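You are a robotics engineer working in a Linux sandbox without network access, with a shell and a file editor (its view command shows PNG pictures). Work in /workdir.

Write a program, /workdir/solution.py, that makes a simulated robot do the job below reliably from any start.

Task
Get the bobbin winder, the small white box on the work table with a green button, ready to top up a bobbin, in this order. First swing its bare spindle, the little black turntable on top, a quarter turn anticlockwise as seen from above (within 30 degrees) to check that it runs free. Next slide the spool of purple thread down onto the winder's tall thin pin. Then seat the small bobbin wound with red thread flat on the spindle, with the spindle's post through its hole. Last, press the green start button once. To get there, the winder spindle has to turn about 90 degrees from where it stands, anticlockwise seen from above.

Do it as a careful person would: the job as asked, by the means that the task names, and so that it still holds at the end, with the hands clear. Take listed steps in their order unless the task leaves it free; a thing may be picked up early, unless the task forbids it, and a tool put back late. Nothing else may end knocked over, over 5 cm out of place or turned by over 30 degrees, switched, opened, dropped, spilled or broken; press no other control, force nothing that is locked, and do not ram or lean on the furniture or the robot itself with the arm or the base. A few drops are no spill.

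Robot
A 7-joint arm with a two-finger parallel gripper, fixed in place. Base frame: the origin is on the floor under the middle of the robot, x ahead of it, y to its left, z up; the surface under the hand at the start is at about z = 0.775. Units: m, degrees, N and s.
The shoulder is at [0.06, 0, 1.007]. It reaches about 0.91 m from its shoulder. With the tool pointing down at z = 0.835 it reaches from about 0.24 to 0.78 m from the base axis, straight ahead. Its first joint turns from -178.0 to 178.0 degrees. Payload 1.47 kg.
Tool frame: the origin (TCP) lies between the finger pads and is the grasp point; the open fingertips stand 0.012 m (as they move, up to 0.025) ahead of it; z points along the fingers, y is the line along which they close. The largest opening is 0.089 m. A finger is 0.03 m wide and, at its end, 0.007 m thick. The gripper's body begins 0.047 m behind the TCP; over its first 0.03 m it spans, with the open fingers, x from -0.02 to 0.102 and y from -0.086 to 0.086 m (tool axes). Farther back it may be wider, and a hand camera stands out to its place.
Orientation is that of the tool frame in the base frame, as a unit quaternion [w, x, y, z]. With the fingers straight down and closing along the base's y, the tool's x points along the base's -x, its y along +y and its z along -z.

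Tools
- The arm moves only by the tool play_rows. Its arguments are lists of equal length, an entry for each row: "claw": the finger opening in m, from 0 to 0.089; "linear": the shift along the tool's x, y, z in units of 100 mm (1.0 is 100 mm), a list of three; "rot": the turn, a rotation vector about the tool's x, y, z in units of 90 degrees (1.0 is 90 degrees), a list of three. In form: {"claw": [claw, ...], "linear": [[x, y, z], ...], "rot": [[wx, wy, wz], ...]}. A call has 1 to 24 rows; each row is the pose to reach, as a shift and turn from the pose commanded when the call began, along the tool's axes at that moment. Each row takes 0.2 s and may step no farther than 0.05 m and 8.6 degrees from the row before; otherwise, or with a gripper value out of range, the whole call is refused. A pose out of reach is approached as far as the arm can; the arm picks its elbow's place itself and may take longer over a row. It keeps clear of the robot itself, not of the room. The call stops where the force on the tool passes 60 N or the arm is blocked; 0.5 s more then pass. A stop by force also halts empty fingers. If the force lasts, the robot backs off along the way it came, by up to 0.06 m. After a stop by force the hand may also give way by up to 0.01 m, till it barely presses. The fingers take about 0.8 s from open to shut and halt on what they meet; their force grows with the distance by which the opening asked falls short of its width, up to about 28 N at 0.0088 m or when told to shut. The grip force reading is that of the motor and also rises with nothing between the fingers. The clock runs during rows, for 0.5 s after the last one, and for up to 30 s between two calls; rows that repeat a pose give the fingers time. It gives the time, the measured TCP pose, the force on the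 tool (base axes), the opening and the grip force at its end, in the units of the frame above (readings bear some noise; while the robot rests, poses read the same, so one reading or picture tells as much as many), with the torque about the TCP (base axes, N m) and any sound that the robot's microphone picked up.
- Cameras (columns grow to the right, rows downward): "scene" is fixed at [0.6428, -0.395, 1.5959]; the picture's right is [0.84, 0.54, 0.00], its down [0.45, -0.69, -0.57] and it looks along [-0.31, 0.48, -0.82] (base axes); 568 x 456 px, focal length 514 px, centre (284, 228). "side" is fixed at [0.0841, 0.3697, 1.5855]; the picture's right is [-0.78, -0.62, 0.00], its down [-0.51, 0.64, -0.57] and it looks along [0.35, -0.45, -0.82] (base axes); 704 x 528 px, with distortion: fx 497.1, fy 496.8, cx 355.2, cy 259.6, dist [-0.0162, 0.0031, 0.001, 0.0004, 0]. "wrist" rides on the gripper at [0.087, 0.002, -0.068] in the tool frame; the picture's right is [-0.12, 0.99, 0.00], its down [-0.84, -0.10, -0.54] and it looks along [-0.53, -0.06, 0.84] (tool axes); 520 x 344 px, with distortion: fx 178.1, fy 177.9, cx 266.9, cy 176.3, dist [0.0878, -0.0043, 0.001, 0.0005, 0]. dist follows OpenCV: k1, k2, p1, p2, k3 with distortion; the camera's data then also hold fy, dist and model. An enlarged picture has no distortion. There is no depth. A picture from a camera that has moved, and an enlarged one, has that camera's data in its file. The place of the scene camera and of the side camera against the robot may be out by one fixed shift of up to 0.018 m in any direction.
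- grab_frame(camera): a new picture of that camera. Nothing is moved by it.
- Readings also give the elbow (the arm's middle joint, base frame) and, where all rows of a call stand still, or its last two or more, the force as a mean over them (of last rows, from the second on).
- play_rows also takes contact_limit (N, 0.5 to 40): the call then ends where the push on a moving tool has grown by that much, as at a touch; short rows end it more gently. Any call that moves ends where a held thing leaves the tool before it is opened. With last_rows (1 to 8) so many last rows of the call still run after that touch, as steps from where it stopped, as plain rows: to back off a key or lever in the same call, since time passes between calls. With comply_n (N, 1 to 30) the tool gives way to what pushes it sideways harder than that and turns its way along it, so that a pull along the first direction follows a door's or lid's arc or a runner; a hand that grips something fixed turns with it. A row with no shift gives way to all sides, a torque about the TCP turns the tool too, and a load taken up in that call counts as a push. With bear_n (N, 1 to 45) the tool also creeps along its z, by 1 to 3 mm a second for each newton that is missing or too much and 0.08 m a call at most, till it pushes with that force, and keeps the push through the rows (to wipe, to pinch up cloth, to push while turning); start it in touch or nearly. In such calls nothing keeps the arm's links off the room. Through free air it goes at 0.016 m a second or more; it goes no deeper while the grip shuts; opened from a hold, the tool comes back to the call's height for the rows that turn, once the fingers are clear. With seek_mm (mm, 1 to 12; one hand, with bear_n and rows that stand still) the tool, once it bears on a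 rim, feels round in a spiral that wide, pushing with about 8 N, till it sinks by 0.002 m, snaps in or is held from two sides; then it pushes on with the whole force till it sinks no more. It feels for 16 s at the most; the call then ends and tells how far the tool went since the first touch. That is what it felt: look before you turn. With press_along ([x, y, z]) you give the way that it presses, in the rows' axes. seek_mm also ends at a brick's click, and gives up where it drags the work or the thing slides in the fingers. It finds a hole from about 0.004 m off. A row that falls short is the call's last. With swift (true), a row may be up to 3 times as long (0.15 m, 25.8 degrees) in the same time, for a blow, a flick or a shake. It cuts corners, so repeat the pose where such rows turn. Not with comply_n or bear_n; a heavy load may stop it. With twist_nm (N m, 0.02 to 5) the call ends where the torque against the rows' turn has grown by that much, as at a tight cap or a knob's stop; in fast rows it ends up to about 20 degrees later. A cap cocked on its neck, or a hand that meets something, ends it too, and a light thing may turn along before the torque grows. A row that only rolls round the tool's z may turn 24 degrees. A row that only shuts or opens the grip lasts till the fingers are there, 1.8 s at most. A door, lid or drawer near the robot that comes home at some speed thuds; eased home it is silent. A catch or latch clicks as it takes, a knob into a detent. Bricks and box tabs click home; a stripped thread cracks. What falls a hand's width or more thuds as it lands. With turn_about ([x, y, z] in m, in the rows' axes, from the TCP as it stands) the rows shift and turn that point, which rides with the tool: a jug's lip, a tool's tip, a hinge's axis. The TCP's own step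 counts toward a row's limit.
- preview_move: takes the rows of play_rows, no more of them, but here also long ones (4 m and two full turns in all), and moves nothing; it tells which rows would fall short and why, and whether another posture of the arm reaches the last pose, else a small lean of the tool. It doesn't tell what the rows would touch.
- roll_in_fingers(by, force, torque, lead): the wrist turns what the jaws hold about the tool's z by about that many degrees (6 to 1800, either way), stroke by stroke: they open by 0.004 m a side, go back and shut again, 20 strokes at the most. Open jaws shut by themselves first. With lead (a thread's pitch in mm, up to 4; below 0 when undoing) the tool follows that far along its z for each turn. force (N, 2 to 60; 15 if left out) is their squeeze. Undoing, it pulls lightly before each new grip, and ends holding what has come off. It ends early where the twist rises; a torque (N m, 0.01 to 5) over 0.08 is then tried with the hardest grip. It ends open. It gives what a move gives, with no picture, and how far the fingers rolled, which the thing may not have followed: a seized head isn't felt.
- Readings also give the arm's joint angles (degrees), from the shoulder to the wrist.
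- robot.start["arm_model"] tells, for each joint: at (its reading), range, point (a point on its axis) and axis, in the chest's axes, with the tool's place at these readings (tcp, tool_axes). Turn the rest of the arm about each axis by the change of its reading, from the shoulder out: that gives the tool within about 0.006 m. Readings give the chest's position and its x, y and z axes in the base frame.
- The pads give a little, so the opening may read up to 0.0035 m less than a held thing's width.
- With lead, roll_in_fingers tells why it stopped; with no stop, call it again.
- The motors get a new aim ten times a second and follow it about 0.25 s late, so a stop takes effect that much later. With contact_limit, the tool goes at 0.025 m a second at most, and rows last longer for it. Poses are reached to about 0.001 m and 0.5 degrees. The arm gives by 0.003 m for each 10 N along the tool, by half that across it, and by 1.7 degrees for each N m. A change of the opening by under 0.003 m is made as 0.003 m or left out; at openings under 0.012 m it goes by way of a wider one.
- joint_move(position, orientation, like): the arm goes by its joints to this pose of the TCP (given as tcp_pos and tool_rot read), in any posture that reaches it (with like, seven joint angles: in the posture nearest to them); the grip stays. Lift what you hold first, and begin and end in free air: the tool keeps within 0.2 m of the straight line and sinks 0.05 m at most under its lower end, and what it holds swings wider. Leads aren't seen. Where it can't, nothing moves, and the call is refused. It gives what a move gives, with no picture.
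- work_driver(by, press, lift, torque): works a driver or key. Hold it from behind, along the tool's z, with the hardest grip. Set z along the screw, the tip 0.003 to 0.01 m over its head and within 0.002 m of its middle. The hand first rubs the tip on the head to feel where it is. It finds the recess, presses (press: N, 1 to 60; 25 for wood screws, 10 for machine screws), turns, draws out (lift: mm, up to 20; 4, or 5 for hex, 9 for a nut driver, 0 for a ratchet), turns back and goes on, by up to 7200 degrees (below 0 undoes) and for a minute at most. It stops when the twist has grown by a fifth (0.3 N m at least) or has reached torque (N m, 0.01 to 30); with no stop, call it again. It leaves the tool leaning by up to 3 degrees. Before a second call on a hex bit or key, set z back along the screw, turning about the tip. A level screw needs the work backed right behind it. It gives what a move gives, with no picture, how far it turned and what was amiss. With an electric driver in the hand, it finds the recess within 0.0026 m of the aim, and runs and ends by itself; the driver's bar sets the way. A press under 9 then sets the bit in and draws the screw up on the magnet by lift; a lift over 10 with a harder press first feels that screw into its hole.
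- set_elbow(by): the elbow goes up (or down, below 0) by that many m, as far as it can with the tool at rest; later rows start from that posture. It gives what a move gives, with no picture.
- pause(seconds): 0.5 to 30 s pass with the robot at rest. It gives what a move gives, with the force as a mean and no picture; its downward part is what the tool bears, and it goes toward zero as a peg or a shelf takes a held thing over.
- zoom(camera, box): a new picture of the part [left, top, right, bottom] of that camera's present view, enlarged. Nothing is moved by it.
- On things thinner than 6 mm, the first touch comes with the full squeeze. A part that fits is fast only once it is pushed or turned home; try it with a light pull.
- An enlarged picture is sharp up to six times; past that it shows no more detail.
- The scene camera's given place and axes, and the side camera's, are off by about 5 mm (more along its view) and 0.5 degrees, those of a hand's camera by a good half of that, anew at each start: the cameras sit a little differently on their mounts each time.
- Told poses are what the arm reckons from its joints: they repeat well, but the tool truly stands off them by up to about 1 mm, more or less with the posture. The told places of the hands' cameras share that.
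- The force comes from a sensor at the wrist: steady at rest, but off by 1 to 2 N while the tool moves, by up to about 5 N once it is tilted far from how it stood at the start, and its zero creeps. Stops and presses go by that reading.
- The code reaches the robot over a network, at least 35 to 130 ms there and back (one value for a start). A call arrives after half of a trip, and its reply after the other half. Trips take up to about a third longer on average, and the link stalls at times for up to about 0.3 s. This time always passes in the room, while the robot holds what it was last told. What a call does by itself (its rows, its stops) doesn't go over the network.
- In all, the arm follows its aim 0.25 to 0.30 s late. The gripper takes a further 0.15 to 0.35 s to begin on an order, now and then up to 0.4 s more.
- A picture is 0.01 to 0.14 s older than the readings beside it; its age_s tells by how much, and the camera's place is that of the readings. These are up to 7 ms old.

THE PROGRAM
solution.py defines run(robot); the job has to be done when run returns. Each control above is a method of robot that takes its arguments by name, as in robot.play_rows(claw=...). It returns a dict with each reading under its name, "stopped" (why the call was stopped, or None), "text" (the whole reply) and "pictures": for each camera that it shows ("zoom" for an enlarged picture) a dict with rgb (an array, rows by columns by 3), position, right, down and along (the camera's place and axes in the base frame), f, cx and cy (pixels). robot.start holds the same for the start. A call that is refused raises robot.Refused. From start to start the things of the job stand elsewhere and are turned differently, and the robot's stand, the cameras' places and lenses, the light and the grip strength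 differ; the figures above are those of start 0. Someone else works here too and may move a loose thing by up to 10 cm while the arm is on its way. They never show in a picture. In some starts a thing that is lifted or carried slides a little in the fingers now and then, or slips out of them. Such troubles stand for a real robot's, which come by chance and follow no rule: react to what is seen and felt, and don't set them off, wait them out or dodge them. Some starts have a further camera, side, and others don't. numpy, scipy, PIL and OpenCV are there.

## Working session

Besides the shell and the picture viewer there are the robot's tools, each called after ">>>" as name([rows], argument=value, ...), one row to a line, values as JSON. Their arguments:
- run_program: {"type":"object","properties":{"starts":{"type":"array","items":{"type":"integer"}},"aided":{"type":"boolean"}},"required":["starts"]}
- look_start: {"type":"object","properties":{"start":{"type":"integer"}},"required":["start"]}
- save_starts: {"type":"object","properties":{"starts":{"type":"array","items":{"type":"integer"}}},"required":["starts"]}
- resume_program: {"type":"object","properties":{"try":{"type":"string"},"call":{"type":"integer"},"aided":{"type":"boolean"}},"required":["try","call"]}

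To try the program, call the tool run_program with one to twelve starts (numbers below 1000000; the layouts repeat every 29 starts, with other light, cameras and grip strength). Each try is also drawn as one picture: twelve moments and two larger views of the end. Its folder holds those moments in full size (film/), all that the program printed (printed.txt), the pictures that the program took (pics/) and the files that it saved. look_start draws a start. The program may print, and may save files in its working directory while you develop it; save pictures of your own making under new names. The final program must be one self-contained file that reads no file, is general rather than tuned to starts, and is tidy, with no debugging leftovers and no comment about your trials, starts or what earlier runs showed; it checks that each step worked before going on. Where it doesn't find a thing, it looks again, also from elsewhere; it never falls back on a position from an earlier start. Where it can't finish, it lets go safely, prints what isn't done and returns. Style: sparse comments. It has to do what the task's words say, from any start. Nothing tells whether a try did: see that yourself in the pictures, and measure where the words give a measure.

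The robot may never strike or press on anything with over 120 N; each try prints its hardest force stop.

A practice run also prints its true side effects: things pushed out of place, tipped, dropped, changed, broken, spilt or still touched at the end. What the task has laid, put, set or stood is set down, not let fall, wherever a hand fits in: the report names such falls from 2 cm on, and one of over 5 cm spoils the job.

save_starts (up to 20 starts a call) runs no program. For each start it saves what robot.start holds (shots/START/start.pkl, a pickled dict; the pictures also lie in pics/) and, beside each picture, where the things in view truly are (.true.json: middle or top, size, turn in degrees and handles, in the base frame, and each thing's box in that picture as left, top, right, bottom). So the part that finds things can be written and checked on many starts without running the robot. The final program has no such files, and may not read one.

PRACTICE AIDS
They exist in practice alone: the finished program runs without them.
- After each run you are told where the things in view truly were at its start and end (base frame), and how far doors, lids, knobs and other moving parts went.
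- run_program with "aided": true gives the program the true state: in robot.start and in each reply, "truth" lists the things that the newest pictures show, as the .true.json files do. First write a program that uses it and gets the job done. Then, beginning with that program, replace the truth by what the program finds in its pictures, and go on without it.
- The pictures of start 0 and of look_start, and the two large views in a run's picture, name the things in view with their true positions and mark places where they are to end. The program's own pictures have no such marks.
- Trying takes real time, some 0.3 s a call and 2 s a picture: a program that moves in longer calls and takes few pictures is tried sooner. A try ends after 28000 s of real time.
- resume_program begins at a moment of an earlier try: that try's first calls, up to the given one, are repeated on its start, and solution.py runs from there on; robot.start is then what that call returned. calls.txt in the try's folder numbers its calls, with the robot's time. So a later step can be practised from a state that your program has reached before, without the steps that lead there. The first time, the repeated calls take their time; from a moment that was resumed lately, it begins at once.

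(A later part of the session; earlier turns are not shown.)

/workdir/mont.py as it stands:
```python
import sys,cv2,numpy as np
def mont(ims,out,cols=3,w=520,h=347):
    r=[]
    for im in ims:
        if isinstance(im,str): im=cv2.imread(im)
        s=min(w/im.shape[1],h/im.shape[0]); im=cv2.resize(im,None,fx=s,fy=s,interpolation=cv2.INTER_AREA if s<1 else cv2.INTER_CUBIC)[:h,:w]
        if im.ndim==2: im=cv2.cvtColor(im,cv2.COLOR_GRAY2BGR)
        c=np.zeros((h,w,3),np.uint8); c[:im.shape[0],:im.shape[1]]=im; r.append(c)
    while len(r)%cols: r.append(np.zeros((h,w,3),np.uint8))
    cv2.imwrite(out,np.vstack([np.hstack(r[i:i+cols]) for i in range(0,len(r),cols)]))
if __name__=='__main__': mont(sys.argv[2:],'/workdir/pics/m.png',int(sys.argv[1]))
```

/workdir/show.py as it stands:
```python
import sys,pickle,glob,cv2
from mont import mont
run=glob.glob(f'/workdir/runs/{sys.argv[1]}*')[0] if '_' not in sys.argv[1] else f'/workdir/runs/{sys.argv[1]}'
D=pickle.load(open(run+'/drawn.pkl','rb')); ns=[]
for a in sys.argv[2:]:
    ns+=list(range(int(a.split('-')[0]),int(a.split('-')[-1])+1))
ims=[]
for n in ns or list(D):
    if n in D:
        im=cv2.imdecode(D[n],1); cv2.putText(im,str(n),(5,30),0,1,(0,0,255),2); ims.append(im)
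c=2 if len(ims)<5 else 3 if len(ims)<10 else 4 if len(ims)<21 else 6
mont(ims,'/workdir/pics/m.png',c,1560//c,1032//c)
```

```bash
cd /workdir && cut -c1-210 runs/011_start11/printed.txt | sed -n 1,400p | grep -v "go_to_best" | head -260
```

```text
   0 > turn_spindle 0
   1  > find_winder 
   3    - locate #2 green [554.7 400.7 822.3] 0.02 = Fix(green [565.  390.7 805.3] tilt 0.0 m1.00 #2)  
   3    - locate #2 dark [555.7 399.4 822.3] 0.05248 [[   0.    0. 1000.]] = Fix(dark [556.5 438.8 796.6] tilt 0.0 m1.00 #2 err[ 2.5 -0.2 10.6])  
   3   - see_winder #2 [554.7 400.7 822.3] 0.02 = True [556.52, 438.91, 796.64] 0.9974 43.67 pin -0.0000-0.0950j 
   3   > survey [568.  387.8 799.6]
  21   < survey  = #4  (19s)
  21    - locate #4 green [568.  387.8 799.6] 0.12 = Fix(green [563.3 385.8 801. ] tilt 0.0 m0.84 #4)  
  21    - locate #4 dark [563.7 386.  799.6] 0.05248 [[   0.    0. 1000.]] = Fix(dark [553.9 438.8 790. ] tilt 0.0 m1.00 #4 err[-0.1 -0.2  4. ])  
  21   - see_winder #4 [568.  387.8 799.6] 0.12 = True [553.9, 438.77, 790.0] 1.0062 43.56 pin -0.0000-0.0950j 
  21  > calibrate 
  21   > stand_over 0 0
  23     . 0.0 [ 438.   214.6 1205.5] [-0.2 -0.1 -0.3] 0.0401 
  26     - locate #13 green [559.7 413.  793. ] 0.05 = Fix(green [565.2 387.9 794.8] tilt 0.0 m0.84 #13)  
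  26     - locate #13 dark [565.1 388.4 793. ] 0.05248 [[   0.    0. 1000.]] = Fix(dark [553.3 439.7 790. ] tilt 0.0 m1.00 #13 err[-0.7  0.7  4. ])  
  26    - see_winder #13 [559.7 413.  793. ] 0.05 = True [553.29, 439.66, 790.02] 1.0029 43.93 pin -0.0000-0.0950j 
  26   < stand_over  = [553.3 439.7 790. ]  
  29   - locate #14 dark [553.3 439.7 790. ] 0.012 = Fix(dark [553.3 439.9 790. ] tilt 0.0 m1.00 #14 err[-0.7  0.9  4. ])  
  32   - locate #15 dark [553.3 439.7 790. ] 0.012 = Fix(dark [552.8 438.9 789.6] tilt 0.0 m1.00 #15 err[-1.2 -0.1  3.6])  
  35   - locate #16 dark [553.3 439.7 790. ] 0.012 = Fix(dark [554.2 438.4 789.6] tilt 0.0 m1.00 #16 err[ 0.2 -0.6  3.6])  
  38   - locate #17 dark [553.3 439.7 790. ] 0.012 = Fix(dark [555.3 438.9 789.6] tilt 0.0 m1.00 #17 err[ 1.3 -0.1  3.6])  
  42   - locate #18 dark [553.3 439.7 790. ] 0.012 = Fix(dark [555.9 439.3 789.3] tilt 0.0 m1.00 #18 err[1.9 0.3 3.3])  
  46   - locate #19 dark [553.3 439.7 790. ] 0.012 = Fix(dark [556.4 439.4 789.3] tilt 0.0 m1.00 #19 err[2.4 0.4 3.3])  
  49   - locate #20 dark [553.3 439.7 790. ] 0.012 = Fix(dark [554.7 441.  789.6] tilt 0.0 m1.00 #20 err[0.7 2.  3.6])  
  49   - solve_mount list7 list7 = [[ 0.4 -1.3  3.3 -0.8 -1.6  0.4], [554.5 439.7 786.6]]  
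  49  > measure_pin 
  49   > stand_over -0.0000-0.0950j 0.0432
  52     - locate #21 green [559.2 414.  793. ] 0.05 = Fix(green [566.3 389.6 793.6] tilt 0.0 m0.94 #21)  
  52     - locate #21 dark [566.3 389.5 793. ] 0.05248 [[   0.    0. 1000.]] = Fix(dark [554.9 439.9 787. ] tilt 0.0 m1.00 #21 err[0.9 0.9 1. ])  
  52    - see_winder #21 [559.2 414.  793. ] 0.05 = True [554.92, 439.93, 786.59] 0.9988 43.91 pin -0.0000-0.0950j 
  52   < stand_over  = [620.7 371.6 829.8]  
  58   - locate_pin [#22, #23] [620.7 371.6 784.3] = [620.8 371.5 784.3]  
  58  > stand_over 0 0
  63    - locate #24 green [560.8 414.4 789.6] 0.05 = Fix(green [566.4 388.4 791.8] tilt 0.0 m0.83 #24)  
  63    - locate #24 dark [566.2 388.9 789.6] 0.05248 [[   0.    0. 1000.]] = Fix(dark [554.5 440.  787.5] tilt 0.0 m1.00 #24 err[0.5 1.  1.5])  
  63   - see_winder #24 [560.8 414.4 789.6] 0.05 = True [554.31, 440.53, 786.59] 1.0090 43.92 pin 0.0000-0.0951j 
  63  < stand_over  = [554.3 440.5 786.6]  
  65   . 0.0 [554.8 439.6 871.8] [ 0.3 -0.2 -0.2] 0.03 
  69  - locate #25 dark [554.3 440.5 786.6] 0.008 = Fix(dark [554.6 439.8 787.3] tilt 0.0 m0.89 #25 err[0.6 0.8 1.3])  
  71  - settle [554.4 440.5 786.6] [ 0.  0. 29.] 0.0004 = None [-0.34, 0.2, 0.19] 
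  72  . 0.0 [554.5 440.4 815.3] [ 0.3 -0.1 -0.2] 0.0048 
  74  . 0.0 [555.  440.4 815.2] [-0.1 -0.5 -0.2] 0.03 
  75 > put_on purple 0
  75  > find purple [388.  308.4 550.6] 144.4
  77   - locate #27 purple [237.7 585.3 766.3] 0.02 = Fix(purple [240.  576.3 777.4] tilt 0.4 m0.87 #27 err[ 1.   0.3 11.4])  
  77   > survey [240.1 576.4 777.4]
  77     - route Pose([554.8 440.6 880.5] h12 l-0.3) [Pose([ 373.   439.7 1069.3] h74 l32.0), Pose([ 191.2  438.8 1195.2] h74 l32.0)] 0.2s
  81     . 0.0 [ 190.9  438.6 1195.6] [-0.4 -0.4 -0.7] 0.0883 
  97   < survey  = #29  (19s)
  97   > inspect purple [240.1 576.4 777.4] 144.4
  97     - route Pose([ 253.2  420.4 1194.8] h74 l32.2) [Pose([ 240.1  576.4 1069.3] h148 l0.0), Pose([240.1 576.4 887.4] h148 l0.0)] 0.3s
  99     . 0.0 [ 253.2  420.6 1194.9] [-0.3 -0.6 -0.6] 0.0396 
 102    - locate #38 purple [240.1 576.4 777.4] 0.04 = None  
 103    - locate #39 purple [240.1 576.4 777.4] 0.12 = None  
 103     - route Pose([239.6 576.3 887.9] h147 l0.0) [Pose([138.5 618.7 887.9] h147 l0.0), Pose([240.1 576.4 887.4] h223 l0.0)] 0.2s
 107    - locate #40 purple [240.1 576.4 777.4] 0.04 = None  
 108    - locate #41 purple [240.1 576.4 777.4] 0.12 = None  
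 108     - route Pose([239.8 576.6 887.8] h223 l-0.3) [Pose([138.5 618.7 887.8] h223 l-0.3), Pose([240.1 576.4 887.4] h28 l0.0)] 0.2s
 113    - locate #42 purple [240.1 576.4 777.4] 0.04 = Fix(purple [239.2 575.8 765.9] tilt 0.4 m0.85 #42 err[ 0.2 -0.2 -0.1])  
 114    - locate #43 purple [239.2 575.8 765.9] 0.008 = Fix(purple [239.  575.6 765.5] tilt 0.5 m0.86 #43 err[ 0.  -0.4 -0.5])  
 114   < inspect  = Fix(purple [239.  575.6 765.5] tilt 0.5 m0.86 #43 err[ 0.  -0.4 -0.5])  
 114  < find  = Fix(purple [239.  575.6 765.5] tilt 0.5 m0.86 #43 err[ 0.  -0.4 -0.5])  (20s)
 114  > pick_up Fix(purple [239.  575.6 765.5] tilt 0.5 m0.86 #43 err[ 0.  -0.4 -0.5]) 144.4
 118    . 0.0 [223.  572.  842.2] [ 0.1 -0.2 -0.3] 0.0449 
 120   - locate #44 purple [239.  575.6 765.5] 0.008 = Fix(purple [240.4 576.3 766.4] tilt 0.4 m0.94 #44 err[1.4 0.3 0.4])  
 121   - settle [237.7 575.6 779.6] [ 0.  0. 65.] 0.0006 = None [0.11, -0.34, 0.32] 
 123   - locate #45 purple [240.4 576.3 766.4] 0.008 = Fix(purple [240.4 576.6 767.7] tilt 3.0 m0.55 #45 err[1.4 0.6 1.7])  
 123   - in_hand Fix(purple [240.4 576.6 767.7] tilt 3.0 m0.55 #45 err[1.4 0.6 1.7]) = Held([-1.05, 0.0, 11.92] -8.9) y 0.41 
 124   . 0.0 [237.  575.6 779.5] [ 0.1 -0.2 -0. ] 0.0305 
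 125  > slide_on 
 125   > stand_over 0.0000-0.0951j 0.0432
 125     - route Pose([237.9 575.3 809.5] h193 l-11.9) [Pose([240.6 360.4 914.8] h193 l-11.9), Pose([620.9 371.4 914.8] h139 l0.0)] 0.3s
 130     - locate #46 green [560.2 414.7 789.6] 0.05 = Fix(green [566.5 390.  793.5] tilt 0.0 m0.95 #46)  
 130     - locate #46 dark [566.9 389.2 789.6] 0.05248 [[   0.    0. 1000.]] = Fix(dark [555.5 440.3 787.1] tilt 0.0 m1.00 #46 err[0.5 0.3 1.1])  
 130    - see_winder #46 [560.2 414.7 789.6] 0.05 = True [555.49, 440.35, 786.59] 0.9993 43.56 pin 0.0000-0.0951j 
 130   < stand_over  = [621.  371.5 829.8]  
 131    - locate #47 purple [621.3 371.6 904.5] 0.008 = Fix(purple [624.3 369.1 899.2] tilt 14.3 m0.79 #47 err[ 4.3 -2.9 -3.8])  
 131    - in_hand Fix(purple [624.3 369.1 899.2] tilt 14.3 m0.79 #47 err[ 4.3 -2.9 -3.8]) = Held([-4.94, 0.0, 17.15] -14.2) y 0.03 
 131   - look_at_held  = True Held([-4.94, 0.0, 17.15] -14.2) 
 133   > line_up [621.  371.5 832.8] 0.000567
 135    - settle [621.  371.5 832.8] [ 1.7  0.  43.3] 0.000567 = None [-0.03, 0.09, 0.13] 
 136     - locate #48 purple [620.9 371.5 859.7] 0.008 = Fix(purple [611.5 380.  867.4] tilt 10.7 m0.69 #48 err[-4.5  5.   6.4])  
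 136     - in_hand Fix(purple [611.5 380.  867.4] tilt 10.7 m0.69 #48 err[-4.5  5.   6.4]) = Held([5.38, 0.0, 6.49] -4.0) y 0.12 
 136    - look_at_held  = True Held([5.38, 0.0, 6.49] -4.0) 
 138     - locate #49 purple [612.  380.1 873.6] 0.008 = Fix(purple [613.2 379.3 872.9] tilt 9.9 m0.70 #49 err[-3.8  3.3  4.9])  
 138     - in_hand Fix(purple [613.2 379.3 872.9] tilt 9.9 m0.70 #49 err[-3.8  3.3  4.9]) = Held([4.17, 0.0, 7.53] -4.8) y 0.13 
 138    - look_at_held  = True Held([4.17, 0.0, 7.53] -4.8) 
 139    - settle [621.  371.5 832.8] [ 6.4  0.  34.4] 0.000567 = None [-0.03, 0.18, -0.17] 
 140     - locate #50 purple [621.1 371.2 860. ] 0.008 = Fix(purple [621.5 370.8 859.4] tilt 0.9 m0.69 #50 err[-2.5  2.8  5.4])  
 140     - in_hand Fix(purple [621.5 370.8 859.4] tilt 0.9 m0.69 #50 err[-2.5  2.8  5.4]) = Held([3.68, 0.0, 8.15] -5.2) y 0.01 
 140    - look_at_held  = False Held([3.92, 0.0, 7.84] -5.0) 
 140   > push_down 0.8164 10
 141    . 0.0 [623.7 368.7 867.7] [ 0.2 -0.1 -0.3] 0.0305 
 142    . -2.2 [623.9 368.7 865. ] [ 0.1 -0.1 -0.3] 0.0305 
 143    . -2.2 [623.5 368.8 862.9] [ 0.1  0.  -0.2] 0.0305 
 144    . -2.2 [623.1 369.1 860.8] [-0.2  0.3 -0.1] 0.0305 
 145    . -2.2 [622.9 369.  858.7] [-0.5  0.5  0.1] 0.0305 
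 146    . -3.0 [622.7 369.2 855.6] [-0.8  0.5 -0.1] 0.0305 
 147    . -6.1 [622.1 369.6 849.6] [-1.9  1.6  0.5] 0.0305 
 148    . -6.6 [622.  370.  843.2] [-3.5  1.2  1. ] 0.0305 
 149    . -6.6 [622.2 369.6 837. ] [-4.7  0.4  2.1] 0.0305 
 150    . -6.6 [623.1 368.6 830.5] [-2.9 -0.5  1.8] 0.0305 
 151    . -6.6 [623.3 368.8 826. ] [-3.3 -0.8  4.1] 0.0305 
 152    . -3.6 [623.4 368.9 826. ] [-6.  -2.3  9.5] 0.0305 
 153    . -3.6 [624.5 369.7 825.4] [-5.5 -1.9 12.1] 0.0305 
 154    . -3.0 [624.6 369.8 825.3] [-7.8 -3.5 17. ] 0.0305 
 155    . 5.2 [624.5 369.6 825.3] [-2.5 -0.7  9.4] 0.0305 
 156    . 2.9 [624.6 369.6 825.3] [-2.3 -0.4  6.2] 0.0305 
 157    . 1.9 [624.6 369.6 825.3] [-0.9  0.4  3.4] 0.0305 
 158    . 1.2 [624.5 369.4 825.4] [0.2 0.7 2.5] 0.0305 
 159    . 1.2 [623.5 368.6 825.5] [ 0.6 -0.3  0.8] 0.0305 
 159   < push_down  = False  
 160   . 0.0 [623.5 368.7 825.5] [ 0.4 -0.2  0.1] 0.0439 
 161  > look_at_seat purple
 162   - locate #51 purple [621.  371.5 811.3] 0.015 = Fix(purple [623.4 369.  811.4] tilt 0.2 m0.94 #51 err[ 1.4 -0.   0.4])  
 162  < look_at_seat  = Fix(purple [623.4 369.  811.4] tilt 0.2 m0.94 #51 err[ 1.4 -0.   0.4])  
 162 > put_on red 0
 162  > find red [388.8 308.2 550.6] -77.4
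 164   - locate #53 red [388.9 718.7 745.1] 0.02 = None  
 166   - locate #55 red [388.  733.2 745.1] 0.02 = None  
 167   - locate #56 red [151.3 902.3 745.1] 0.02 = None  
 168   - locate #57 red [555.4 751.1 745.1] 0.02 = None  
 170   - locate #59 red [934.5  -9.1 745.1] 0.02 = None  
 173   - locate #62 red [508.3 123.  745.1] 0.02 = None  
 185   - locate #74 red [396.  494.3 745.1] 0.02 = Fix(red [393.5 499.7 777.9] tilt 1.5 m0.83 #74 err[-5.5  7.7 32.9])  
 185   > survey [393.5 499.7 777.9]
 189     . 0.0 [ 302.3  370.9 1195.8] [-0.1 -0.4 -0.5] 0.0888 
 204   < survey  = #76  (18s)
 204   > inspect red [393.5 499.7 777.9] -77.4
 204     - route Pose([ 355.8  336.2 1194.8] h57 l32.0) [Pose([415.7 454.9 959.3] h-64 l0.0), Pose([415.7 454.9 887.9] h-64 l0.0)] 0.2s
 206     . 0.0 [ 355.8  336.6 1194.9] [-0.3 -0.3 -0.4] 0.0401 
 210    - locate #85 red [393.5 499.7 777.9] 0.04 = Fix(red [398.6 493.2 744. ] tilt 0.3 m0.85 #85 err[-0.4  1.2 -1. ])  
 211    - locate #86 red [398.6 493.2 744. ] 0.008 = Fix(red [399.  492.6 744.9] tilt 0.4 m0.85 #86 err[-0.   0.6 -0.1])  
 211   < inspect  = Fix(red [399.  492.6 744.9] tilt 0.4 m0.85 #86 err[-0.   0.6 -0.1])  
 211  < find  = Fix(red [399.  492.6 744.9] tilt 0.4 m0.85 #86 err[-0.   0.6 -0.1])  (20s)
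 211  > pick_up Fix(red [399.  492.6 744.9] tilt 0.4 m0.85 #86 err[-0.   0.6 -0.1]) -77.4
 213    . 0.0 [415.5 454.8 888.3] [ 0.1 -0.2 -0. ] 0.0341 
 215   - locate #87 red [399.  492.6 744.9] 0.008 = Fix(red [399.  492.7 745.5] tilt 0.2 m0.93 #87 err[-0.   0.7  0.5])  
 217   - settle [400.6 483.9 766.6] [ 0.  0. 65.] 0.0006 = None [0.01, -0.3, 0.33] 
 219   - locate #88 red [399.  492.7 745.5] 0.008 = Fix(red [399.1 492.4 745.4] tilt 0.2 m0.96 #88 err[0.1 0.4 0.4])  
 219   - in_hand Fix(red [399.1 492.4 745.4] tilt 0.2 m0.96 #88 err[0.1 0.4 0.4]) = Held([-8.41, -0.0, 21.06] -0.3) y -0.83 
 220   . 0.0 [400.  484.  766.5] [ 0.2 -0.2  0.1] 0.0204 
 221  > slide_on 
 221   > stand_over 0 0.011
 224     - locate #89 green [561.2 414.8 789.6] 0.05 = Fix(green [567.7 380.8 791.7] tilt 0.0 m0.81 #89)  
 224     - locate #89 dark [567.6 381.2 789.6] 0.05248 [[   0.    0. 1000.]] = Fix(dark [551.6 431.  786.9] tilt 0.0 m1.00 #89 err[0.6 0.  0.9])  
 224    - see_winder #89 [561.2 414.8 789.6] 0.05 = True [551.5, 431.19, 786.59] 1.0014 48.77 pin 0.0000-0.0951j 
 224   < stand_over  = [551.5 431.2 797.6]  
 225    - locate #90 red [553.8 448.6 861.2] 0.008 = Fix(red [553.5 448.7 860.9] tilt 0.8 m1.00 #90 err[ 0.5  0.7 -0.1])  
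 225    - in_hand Fix(red [553.5 448.7 860.9] tilt 0.8 m1.00 #90 err[ 0.5  0.7 -0.1]) = Held([-8.59, 0.0, 21.33] -0.3) y 0.23 
 225   - look_at_held  = False Held([-8.5, 0.0, 21.19] -0.3) 
 227   > line_up [551.5 431.2 800.6] 0.00021
 228    - settle [551.5 431.2 800.6] [-8.5  0.  27. ] 0.00021 = None [-0.05, -0.19, 0.4] 
 229     - locate #91 red [551.5 431.4 806. ] 0.008 = Fix(red [551.6 431.5 806. ] tilt 0.5 m0.98 #91 err[ 0.6  0.5 -0. ])  
 229     - in_hand Fix(red [551.6 431.5 806. ] tilt 0.5 m0.98 #91 err[ 0.6  0.5 -0. ]) = Held([-8.58, -0.0, 21.23] -0.3) y -0.09 
 229    - look_at_held  = False Held([-8.54, 0.0, 21.21] -0.3) 
 229   > push_down 0.8106 10
 230    . 0.0 [553.3 423.1 827.3] [ 0.3 -0.2  0.1] 0.0204 
 231    . -2.2 [553.4 423.2 825.3] [ 0.2 -0.1 -0. ] 0.0204 
 232    . -2.2 [553.2 423.5 824.6] [ 0.1 -0.3  2.1] 0.0204 
 233    . -2.2 [553.5 423.3 823.5] [-0.9 -1.2  4.7] 0.0204 
 234    . -2.2 [553.6 423.4 822.5] [-1.8 -2.2  6.7] 0.0204 
 235    . -2.2 [553.5 423.1 821.7] [-1.  -1.7  7.7] 0.0204 
 236    . -2.2 [553.6 423.1 819.4] [-1.7 -2.2  8.1] 0.0204 
 237    . -2.2 [553.5 423.2 817.6] [-2.8 -2.9  8.2] 0.0204 
 238    . -2.2 [553.6 423.2 815.5] [-2.8 -2.9  8.4] 0.0204 
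 239    . -2.2 [553.6 422.9 813.9] [-3.3 -3.4  9.6] 0.0204 
 240    . -2.2 [553.6 422.9 813.9] [-5. -5. 13.] 0.0204 
 241    . 3.9 [553.6 422.9 813.9] [-2.3 -2.5  7.4] 0.0204 
 242    . 2.2 [553.6 422.9 813.9] [-0.8 -1.1  4.3] 0.0204 
 243    . 1.3 [553.6 422.9 813.9] [-0.1 -0.4  2.8] 0.0204 
 244    . 1.2 [553.6 422.9 813.9] [0.5 0.2 0.8] 0.0204 
 244   < push_down  = False  
 245   . 0.0 [553.4 422.8 814.4] [ 0.2 -0.2  0.1] 0.0341 
 246  > look_at_seat red
 247   - locate #92 red [551.5 431.2 792.4] 0.015 = Fix(red [549.5 441.7 774.7] tilt 3.8 m0.67 #92 err[ -2.5  10.7 -17.3])  
 247  < look_at_seat  = Fix(red [549.5 441.7 774.7] tilt 3.8 m0.67 #92 err[ -2.5  10.7 -17.3])  
Trying to seat the bobbin: the red bobbin is not down on its seat.
 247 > recover 
 248 > put_on red 1
 248  > find red [553.1 422.6 879.4] -72.19
 250   - locate #94 red [577.3 411.7 745.1] 0.02 = Fix(red [548.  435.5 813.9] tilt 1.1 m0.82 #94 err[-4.   4.5 21.9])  
 250   > survey [548.  435.6 813.9]
 254     . 0.0 [ 378.7  291.5 1194.8] [-0.1 -0.4 -0.6] 0.0888 
 269   < survey  = #96  (20s)
 269   > inspect red [548.  435.6 813.9] -72.19
 271     . 0.0 [ 421.9  245.4 1195. ] [-0.3 -0.3 -0.3] 0.0401 
 274    - locate #105 red [548.  435.6 813.9] 0.04 = None  
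 275    - locate #106 red [548.  435.6 813.9] 0.12 = None  
 279    - locate #107 red [548.  435.6 813.9] 0.04 = Fix(red [551.4 430.9 790.9] tilt 0.1 m0.81 #107 err[-0.6 -0.1 -1.1])  
 280    - locate #108 red [551.4 430.9 790.9] 0.008 = Fix(red [552.  431.5 793. ] tilt 0.1 m0.78 #108 err[0.  0.5 1. ])  
 280   < inspect  = Fix(red [552.  431.5 793. ] tilt 0.1 m0.78 #108 err[0.  0.5 1. ])  
 280  < find  = Fix(red [552.  431.5 793. ] tilt 0.1 m0.78 #108 err[0.  0.5 1. ])  (20s)
 280  > stand_over 0 0.011
 284    - locate #109 green [559.5 406.2 789.6] 0.05 = Fix(green [567.7 380.5 791.9] tilt 0.0 m0.77 #109)  
 284    - locate #109 dark [567.6 381.1 789.6] 0.05248 [[   0.    0. 1000.]] = None  
 284    - locate #109 red [567.6 381.1 789.6] 0.05248 [[   0.    0. 1000.]] = Fix(red [549.5 440.7 774.3] tilt 3.4 m0.73 #109 err[ -2.5   9.7 -17.7])  
 284   - see_winder #109 [559.5 406.2 789.6] 0.05 = True [552.15, 430.27, 786.59] 0.9821 48.39 pin 0.0000-0.0951j 
 284  < stand_over  = [552.1 430.3 797.6]  
 284 > press_start 0
 284  > stand_over 0 0.011
 287    - locate #110 green [559.9 405.7 789.6] 0.05 = Fix(green [567.8 380.3 791.9] tilt 0.0 m0.74 #110)  
 287    - locate #110 dark [567.7 380.8 789.6] 0.05248 [[   0.    0. 1000.]] = None  
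 287    - locate #110 red [567.7 380.8 789.6] 0.05248 [[   0.    0. 1000.]] = Fix(red [549.7 440.6 774. ] tilt 3.5 m0.74 #110 err[ -2.3   9.6 -18. ])  
 287   - see_winder #110 [559.9 405.7 789.6] 0.05 = True [552.32, 429.98, 786.59] 0.9815 48.38 pin 0.0000-0.0951j 
 287  < stand_over  = [552.3 430.  797.6]  
 287  > press_on [567.7 380.8 789.6] 0.007 44
 289    . 0.0 [552.1 430.1 882.6] [ 0.2 -0.3 -0.2] 0.0 
 292   - settle [567.7 380.8 818.1] [ 0.  0. 25.] 0.001 = None [0.67, -0.23, 0.29] 
 293   > push_down 0.8081 44 0.0012
 294    . 0.0 [567.9 381.3 817.9] [ 0.1 -0.4 -0. ] 0.0 
 295    . -1.2 [567.9 381.2 816.8] [ 0.1 -0.3 -0.1] 0.0 
 296    . -1.2 [567.9 381.5 815.5] [ 0.1 -0.2 -0. ] 0.0 
 297    . -1.2 [567.9 381.2 814.6] [ 0.2 -0.2 -0.1] 0.0 
 298    . -1.2 [567.9 381.4 813.8] [ 0.2 -0.3 -0.1] 0.0 
 299    . -1.2 [568.3 380.8 812.2] [0.  0.1 1. ] 0.0 
 300    ! play_rows None click [0.5683, 0.3808, 0.8118] [0.1, -0.5, 1.8]
 300    . -1.2 [568.3 380.8 811.8] [-0.1 -0.5  1.6] 0.0 click
 301    . -1.2 [568.3 380.9 810.5] [-0.  -0.6  2.4] 0.0 
 302    . -1.2 [568.3 380.9 810.5] [-0.7 -1.2  4.1] 0.0 
 302   < push_down  = True  
 302  < press_on  = True  
 306  . 0.0 [ 402.2  262.9 1196.1] [-0.2 -0.4 -0.5] 0.0888 
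The winder is ready and started.
 307 END pictures 110
```

```bash
cd /workdir && python3 show.py 011_start11 38 40 42 44-51 92
```

```text
(no output)
```

View /workdir/pics/m.png

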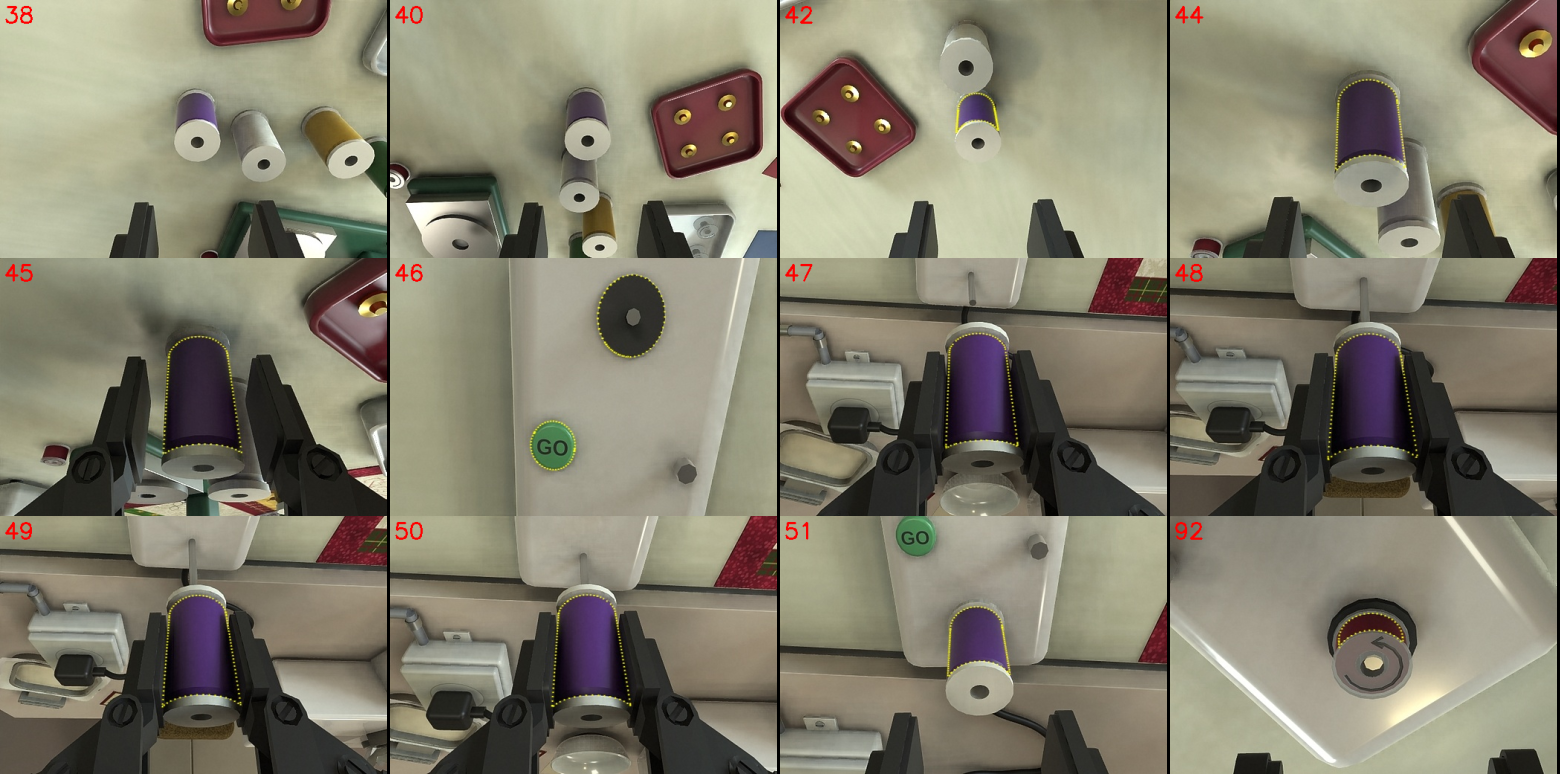

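```bash
cd /workdir && cut -c1-200 runs/011_start0/printed.txt | sed -n 55,330p | grep -v "go_to_best\|in_hand\|green\| \. 0.0\|route\|< inspect\|< find\|> inspect\|> find\|survey\|stand_over"
```

```text
  74 > put_on purple 0
  76   - locate #27 purple [341.2  25.1 775.1] 0.02 = Fix(purple [332.3  35.3 771.9] tilt 1.0 m0.88 #27 err[ 9.3 -0.7 -3.1])  
  99    - locate #38 purple [332.3  35.3 771.9] 0.04 = Fix(purple [323.3  36.  774.1] tilt 0.1 m0.89 #38 err[ 0.3 -0.  -0.9])  
 100    - locate #39 purple [323.3  36.  774.1] 0.008 = Fix(purple [323.3  36.  774.1] tilt 0.2 m0.89 #39 err[ 0.3  0.  -0.9])  
 100  > pick_up Fix(purple [323.3  36.  774.1] tilt 0.2 m0.89 #39 err[ 0.3  0.  -0.9]) 101.8
 104   - locate #40 purple [323.3  36.  774.1] 0.008 = Fix(purple [322.7  36.5 774.7] tilt 0.1 m0.89 #40 err[-0.3  0.5 -0.3])  
 105   - settle [331.   40.  788.2] [ 0.  0. 65.] 0.0006 = None [-0.01, 0.44, -0.3] 
 107   - locate #41 purple [322.7  36.5 774.7] 0.008 = Fix(purple [322.8  36.6 775. ] tilt 0.6 m0.86 #41 err[-0.2  0.6  0. ])  
 109  > slide_on 
 113     - locate #42 dark [617.  -89.5 798.4] 0.05248 [[   0.    0. 1000.]] = Fix(dark [642.8 -44.  795.1] tilt 0.0 m1.00 #42 err[-0.2  0.   0.1])  
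 113    - see_winder #42 [630.1 -66.8 798.4] 0.05 = True [642.76, -44.0, 795.43] 0.9973 1.42 pin -0.0004-0.0952j 
 114    - locate #43 purple [ 648.  -148.2  911.9] 0.008 = Fix(purple [ 646.3 -143.7  916.3] tilt 4.0 m0.60 #43 err[-0.7  4.3  4.3])  
 114   - look_at_held  = True Held([-4.54, -0.0, 8.55] 3.7) 
 116   > line_up [ 644.7 -139.   841.6] 0.000567
 118    - settle [ 644.7 -139.   841.6] [-6.3  0.  35.5] 0.000567 = None [-0.4, -0.13, -0.23] 
 119     - locate #44 purple [ 645.2 -138.9  868.9] 0.008 = Fix(purple [ 643.3 -132.8  877.1] tilt 4.4 m0.59 #44 err[-2.7 10.2 13.1])  
 119    - look_at_held  = True Held([2.38, -0.0, 0.74] 8.3) 
 121     - locate #45 purple [ 643.4 -132.9  883.2] 0.008 = Fix(purple [ 646.4 -143.7  869.7] tilt 3.5 m0.94 #45 err[ 0.4 -0.7 -0.3])  
 121    - look_at_held  = True Held([-9.72, -0.0, 13.46] 0.4) 
 122    - settle [ 644.7 -139.   841.6] [-9.9  0.  40.5] 0.000567 = None [-0.23, -0.5, -0.09] 
 123     - locate #46 purple [ 644.8 -138.4  868.7] 0.008 = Fix(purple [ 643.1 -133.2  874.6] tilt 4.1 m0.54 #46 err[-0.9  4.8  5.6])  
 123    - look_at_held  = True Held([-4.22, -0.0, 7.57] 4.2) 
 125     - locate #47 purple [ 642.6 -133.1  880.1] 0.008 = Fix(purple [ 640.4 -126.   888. ] tilt 8.8 m0.66 #47 err[-3.6 12.  13. ])  
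 125    - look_at_held  = True Held([3.2, -0.0, -0.3] 8.9) 
 126    ! play_rows stopped in row 5: the force on the tool changed by as much as was asked; the commanded pose now lies on the row's line, as far along as the tool got None [0.6451, -0.1371, 0.8709] 
 128     - locate #48 purple [ 644.2 -134.4  878.5] 0.008 = Fix(purple [ 645.1 -134.9  876.6] tilt 1.0 m0.51 #48 err[-1.9  9.1 12.6])  
 128    - look_at_held  = True Held([2.24, 0.0, 1.48] 7.4) 
 132    - settle [ 644.7 -139.   841.6] [-1.2  0.  28.3] 0.000567 = None [-0.29, 0.46, 0.21] 
 133     - locate #49 purple [ 645.1 -139.4  868.4] 0.008 = Fix(purple [ 646.4 -143.9  863.1] tilt 4.0 m0.57 #49 err[-1.6  5.1  8.1])  
 133    - look_at_held  = True Held([-3.13, -0.0, 6.18] 3.4) 
 135     - locate #50 purple [ 646.4 -144.1  868.9] 0.008 = None  
 135    - look_at_held  = False Held([-3.13, -0.0, 6.18] 3.4) 
 136    - settle [ 644.7 -139.   841.6] [-4.7  0.  33.1] 0.000567 = None [-0.0, 0.45, -0.11] 
 137     - locate #51 purple [ 644.7 -139.4  868.7] 0.008 = Fix(purple [ 643.3 -135.4  873.6] tilt 3.1 m0.61 #51 err[-2.7  9.6 11.6])  
 137    - look_at_held  = True Held([1.41, -0.0, 1.62] 6.5) 
 139     - locate #52 purple [ 643.8 -134.4  879.5] 0.008 = Fix(purple [ 643.6 -135.2  878. ] tilt 2.3 m0.55 #52 err[-2.4  8.8 11. ])  
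 139    - look_at_held  = True Held([0.51, -0.0, 3.04] 5.8) 
Trying to slide the spool onto the pin: the purple spool can't be lined up.
 139 > recover 
 140  > set_aside 5.818
 142   > set_down 
 143    ! play_rows stopped in row 4: the force on the tool changed by as much as was asked; the commanded pose now lies on the row's line, as far along as the tool got None [0.4082, -0.0727, 0.791] [
 146 > put_on purple 1
 148   - locate #54 purple [428.1 -87.8 775.1] 0.02 = Fix(purple [419.7 -77.8 772.7] tilt 1.1 m0.81 #54 err[ 9.7 -1.8 -2.3])  
 172    - locate #65 purple [419.7 -77.8 772.7] 0.04 = Fix(purple [410.1 -76.8 774.4] tilt 0.2 m0.90 #65 err[ 0.1 -0.8 -0.6])  
 173    - locate #66 purple [410.1 -76.8 774.4] 0.008 = Fix(purple [410.1 -76.6 774.4] tilt 0.2 m0.88 #66 err[ 0.1 -0.6 -0.6])  
 173  > pick_up Fix(purple [410.1 -76.6 774.4] tilt 0.2 m0.88 #66 err[ 0.1 -0.6 -0.6]) 101.6
 177   - locate #67 purple [410.1 -76.6 774.4] 0.008 = Fix(purple [410.2 -76.7 774.3] tilt 0.2 m0.89 #67 err[ 0.2 -0.7 -0.7])  
 178   - settle [410.2 -76.7 787.8] [ 0.  0. 65.] 0.0006 = None [-0.08, 0.31, -0.38] 
 180   - locate #68 purple [410.2 -76.7 774.3] 0.008 = Fix(purple [409.9 -77.  775.1] tilt 0.4 m0.96 #68 err[-0.1 -1.   0.1])  
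 182  > slide_on 
 184     ! play_rows stopped in row 7: the held thing left the tool; the commanded pose is now the measured one None [0.4744, -0.0934, 0.8469] [0.0, -0.2, 0.0]
Trying to slide the spool onto the pin: the purple spool slipped out of the fingers.
 184 > recover 
 185 > put_on purple 2
 187   - locate #70 purple [ 477.  -108.1  775.1] 0.02 = Fix(purple [ 471.8 -103.   786.9] tilt 0.9 m0.50 #70 err[13.8 -6.  11.9])  
 211    - locate #81 purple [ 471.7 -103.   786.9] 0.04 = None  
 212    - locate #82 purple [ 471.7 -103.   786.9] 0.12 = None  
 216    - locate #83 purple [ 471.7 -103.   786.9] 0.04 = Fix(purple [458.3 -96.4 774.2] tilt 0.1 m0.86 #83 err[ 0.3  0.6 -0.8])  
 217    - locate #84 purple [458.3 -96.4 774.2] 0.008 = Fix(purple [458.5 -96.6 774.5] tilt 0.1 m0.88 #84 err[ 0.5  0.4 -0.5])  
 217  > pick_up Fix(purple [458.5 -96.6 774.5] tilt 0.1 m0.88 #84 err[ 0.5  0.4 -0.5]) 201.6
 222   - locate #85 purple [458.5 -96.6 774.5] 0.008 = Fix(purple [459.4 -96.9 774.3] tilt 0.1 m0.90 #85 err[ 1.4  0.1 -0.7])  
 223   - settle [459.4 -96.9 787.8] [ 0.  0. 65.] 0.0006 = None [0.56, -0.26, 0.04] 
 225   - locate #86 purple [459.4 -96.9 774.3] 0.008 = Fix(purple [459.5 -96.8 774.9] tilt 0.5 m0.89 #86 err[ 1.5  0.2 -0.1])  
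 227  > slide_on 
 233     - locate #87 dark [613.2 -96.1 798.4] 0.05248 [[   0.    0. 1000.]] = Fix(dark [635.6 -48.8 795.3] tilt 0.0 m1.00 #87 err[-0.4  0.2  0.3])  
 233    - see_winder #87 [629.9 -66.8 798.4] 0.05 = True [635.61, -48.83, 795.43] 0.9969 5.59 pin -0.0004-0.0952j 
 234    - locate #88 purple [ 644.3 -140.6  910.6] 0.008 = Fix(purple [ 642.4 -134.7  917.2] tilt 4.5 m0.57 #88 err[-1.6  5.3  6.2])  
 234   - look_at_held  = True Held([5.7, -0.0, 6.02] 4.5) 
 236   > line_up [ 644.5 -143.4  841.6] 0.000567
 237    - settle [ 644.5 -143.4  841.6] [ 3.6  0.  32.9] 0.000567 = None [0.0, -0.54, 0.31] 
 238     - locate #89 purple [ 644.4 -142.7  868.3] 0.008 = Fix(purple [ 646.2 -147.9  861.4] tilt 3.9 m0.92 #89 err[ 0.2 -0.9 -0.6])  
 238    - look_at_held  = True Held([-0.28, 0.0, 12.56] 0.4) 
 240     - locate #90 purple [ 646.5 -148.4  867.9] 0.008 = Fix(purple [ 643.5 -138.6  881.3] tilt 3.7 m0.61 #90 err[-2.5  9.4 13.3])  
 240    - look_at_held  = True Held([10.92, -0.0, -0.16] 7.9) 
 241    - settle [ 644.5 -143.4  841.6] [ 7.2  0.  26.6] 0.000567 = None [0.15, -0.46, -0.83] 
 242     - locate #91 purple [ 644.5 -143.2  869.5] 0.008 = Fix(purple [ 644.3 -142.6  870.1] tilt 0.1 m0.57 #91 err[-2.7  9.4 15.1])  
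 242    - look_at_held  = False Held([11.25, -0.0, -0.45] 8.1) 
 242   > push_down 0.815 10
 244    . -2.2 [ 647.6 -153.5  865.5] [-0.8  1.1  0.4] 0.0304 
 245    . -2.2 [ 647.6 -153.   861.9] [-1.5  1.4 -0.1] 0.0304 
 246    . -2.2 [ 647.8 -153.3  861. ] [-1.8  1.5  0.5] 0.0304 
 247    . -2.2 [ 647.8 -152.8  858.9] [-0.8  1.4  0.4] 0.0304 
 248    . -2.8 [ 647.6 -153.5  855.7] [-0.2  1.6  0.5] 0.0304 
 249    . -6.0 [ 647.4 -152.6  849.2] [-1.2  1.6  0. ] 0.0304 
 250    . -6.6 [ 647.9 -153.3  844.5] [-2.1  1.9  2.2] 0.0304 
 251    . -6.6 [ 647.5 -152.7  836.7] [-0.5  2.5  1.8] 0.0304 
 252    . -6.6 [ 647.9 -153.3  833.4] [-2.4  2.   5.8] 0.0304 
 253    . -6.6 [ 649.3 -154.2  832. ] [-2.4  1.4 12.7] 0.0304 
 254    . -6.6 [ 649.3 -154.2  832. ] [-10.4   2.1  23.9] 0.0304 
 255    . 7.1 [ 649.3 -154.2  832. ] [-4.3  1.4 13.2] 0.0304 
 256    . 3.9 [ 649.3 -154.3  832. ] [-1.2  1.   7.5] 0.0304 
 257    . 2.1 [ 648.8 -154.9  832.1] [0.  0.2 3.5] 0.0304 
 258    . 1.2 [ 647.9 -154.4  832.1] [ 0.2 -0.7  2.3] 0.0304 
 258   < push_down  = False  
 260  > look_at_seat purple
 261   - locate #92 purple [ 644.5 -143.4  820.1] 0.015 = Fix(purple [ 646.2 -151.1  819.6] tilt 0.2 m0.90 #92 err[ 0.2 -0.1 -0.4])  
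 261  < look_at_seat  = Fix(purple [ 646.2 -151.1  819.6] tilt 0.2 m0.90 #92 err[ 0.2 -0.1 -0.4])  
Trying to slide the spool onto the pin: the purple spool is not down on its seat.
 261 > recover 
 262 > put_on purple 3
 265   - locate #95 purple [ 682.9 -188.4  775.1] 0.02 = Fix(purple [ 648.5 -157.4  830.8] tilt 0.8 m0.84 #95 err[ 2.5 -6.4 10.8])  
 289    - locate #106 purple [ 648.4 -157.4  830.8] 0.04 = Fix(purple [ 645.9 -150.6  819.5] tilt 0.2 m0.90 #106 err[-0.1  0.4 -0.5])  
 290    - locate #107 purple [ 645.9 -150.6  819.5] 0.008 = Fix(purple [ 645.9 -150.5  819.4] tilt 0.2 m0.89 #107 err[-0.1  0.5 -0.6])  
 293    - locate #108 dark [ 615.5 -102.9  798.4] 0.05248 [[   0.    0. 1000.]] = Fix(dark [637.7 -55.1 795.3] tilt 0.0 m1.00 #108 err[0.7 0.9 0.3])  
 293   - see_winder #108 [624.4 -72.5 798.4] 0.05 = True [637.64, -55.22, 795.43] 1.0014 5.99 pin -0.0004-0.0952j 
 293 > put_on red 0
 297   - locate #112 red [502.6 367.5 754. ] 0.02 = None  
 298   - locate #113 red [766.7 350.5 754. ] 0.02 = None  
 302   - locate #117 red [894.5 132.  754. ] 0.02 = None  
 305   - locate #120 red [ 398.4 -345.5  754. ] 0.02 = None  
 309   - locate #124 red [502.7 363.2 754. ] 0.02 = None  
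 310   - locate #125 red [710.  269.2 754. ] 0.02 = None  
 315   - locate #130 red [ 933.  -159.2  754. ] 0.02 = None  
 316   - locate #131 red [ 838.1 -161.   754. ] 0.02 = None  
 320   - locate #135 red [344.8 229.5 754. ] 0.02 = Fix(red [349.7 226.4 762.6] tilt 0.3 m0.83 #135 err[ 3.7 -5.6  8.6])  
 345    - locate #146 red [349.7 226.3 762.6] 0.04 = None  
 346    - locate #147 red [349.7 226.3 762.6] 0.12 = None  
 349    - locate #148 red [349.7 226.3 762.6] 0.04 = Fix(red [349.4 231.8 760.6] tilt 2.3 m0.86 #148 err[ 3.4 -0.2  6.6])  
 350    - locate #149 red [349.4 231.8 760.6] 0.008 = Fix(red [348.9 232.  759.1] tilt 1.1 m0.77 #149 err[ 2.9 -0.   5.1])  
 350  > pick_up Fix(red [348.9 232.  759.1] tilt 1.1 m0.77 #149 err[ 2.9 -0.   5.1]) -115
 354   - locate #150 red [348.9 232.  759.1] 0.008 = Fix(red [346.9 232.4 753.8] tilt 0.3 m0.86 #150 err[ 0.9  0.4 -0.2])  
 356   - settle [346.9 232.4 774.8] [ 0.  0. 65.] 0.0006 = None [-0.24, 0.18, -0.53] 
 358   - locate #151 red [346.9 232.4 753.8] 0.008 = Fix(red [347.  232.2 754. ] tilt 0.2 m0.88 #151 err[1.  0.2 0. ])  
 360  > slide_on 
 365     - locate #152 dark [ 615.3 -103.   798.4] 0.05248 [[   0.    0. 1000.]] = Fix(dark [637.6 -55.4 795.3] tilt 0.0 m1.00 #152 err[0.6 0.6 0.3])  
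 365    - see_winder #152 [626.5 -79.  798.4] 0.05 = True [637.63, -55.42, 795.43] 1.0014 5.86 pin -0.0004-0.0952j 
 366    - locate #153 red [637.7 -54.8 869.9] 0.008 = Fix(red [637.9 -54.8 869.9] tilt 0.1 m0.97 #153 err[ 0.9  0.2 -0.1])  
 366   - look_at_held  = False Held([0.49, -0.0, 20.41] -0.2) 
 368   > line_up [637.6 -55.4 809.4] 0.00021
 373    - settle [637.6 -55.4 809.4] [ 0.5  0.  26.3] 0.00021 = None [0.16, 0.2, 0.09] 
 374     - locate #154 red [637.5 -55.6 815.2] 0.008 = Fix(red [637.6 -55.5 815. ] tilt 0.0 m0.94 #154 err[ 0.6  0.5 -0. ])  
 374    - look_at_held  = False Held([0.41, -0.0, 20.5] -0.2) 
 374   > push_down 0.8188 10
 376    . -2.2 [637.6 -55.3 833.5] [-0.1 -0.1  0. ] 0.0203 
 377    . -2.2 [638.  -55.2 832.6] [-0.5 -0.1  2. ] 0.0203 
 378    . -2.2 [638.  -55.  831.2] [-1.2 -0.1  4.3] 0.0203 
 379    . -2.2 [638.5 -54.9 829.6] [-2.9  0.1  6.4] 0.0203 
 380    . -2.2 [638.7 -54.8 827.7] [-3.3 -0.2  6.5] 0.0203 
 381    . -2.2 [638.6 -55.2 825.8] [-3.3 -0.1  6.5] 0.0203 
 382    . -2.2 [638.4 -55.  822.5] [-3.   0.3  6.6] 0.0203 
 383    . -2.2 [638.4 -54.9 821.5] [-3.5  0.5  8. ] 0.0203 
 384    . -2.2 [638.4 -54.9 821.5] [-5.3  0.6 11.3] 0.0203 
 385    . 3.4 [638.4 -54.9 821.5] [-2.6  0.3  6.5] 0.0203 
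 386    . 1.9 [638.4 -54.9 821.5] [-0.6  0.2  3.2] 0.0203 
 387    . 1.2 [638.4 -54.9 821.5] [0.4 0.  0.9] 0.0203 
 387   < push_down  = False  
 389  > look_at_seat red
 390   - locate #155 red [637.6 -55.4 801.3] 0.015 = Fix(red [642.2 -49.7 787.5] tilt 2.0 m0.73 #155 err[  4.2   6.3 -13.5])  
 390  < look_at_seat  = Fix(red [642.2 -49.7 787.5] tilt 2.0 m0.73 #155 err[  4.2   6.3 -13.5])  
Trying to seat the bobbin: the red bobbin is not down on its seat.
 390 > recover 
 391 > put_on red 1
 393   - locate #157 red [643.3 590.3 754. ] 0.02 = None  
 395   - locate #159 red [673.8 -87.5 754. ] 0.02 = Fix(red [ 707.4 -113.6  716. ] tilt 6.0 m0.87 #159 err[ 69.4 -57.6 -85. ])  
```

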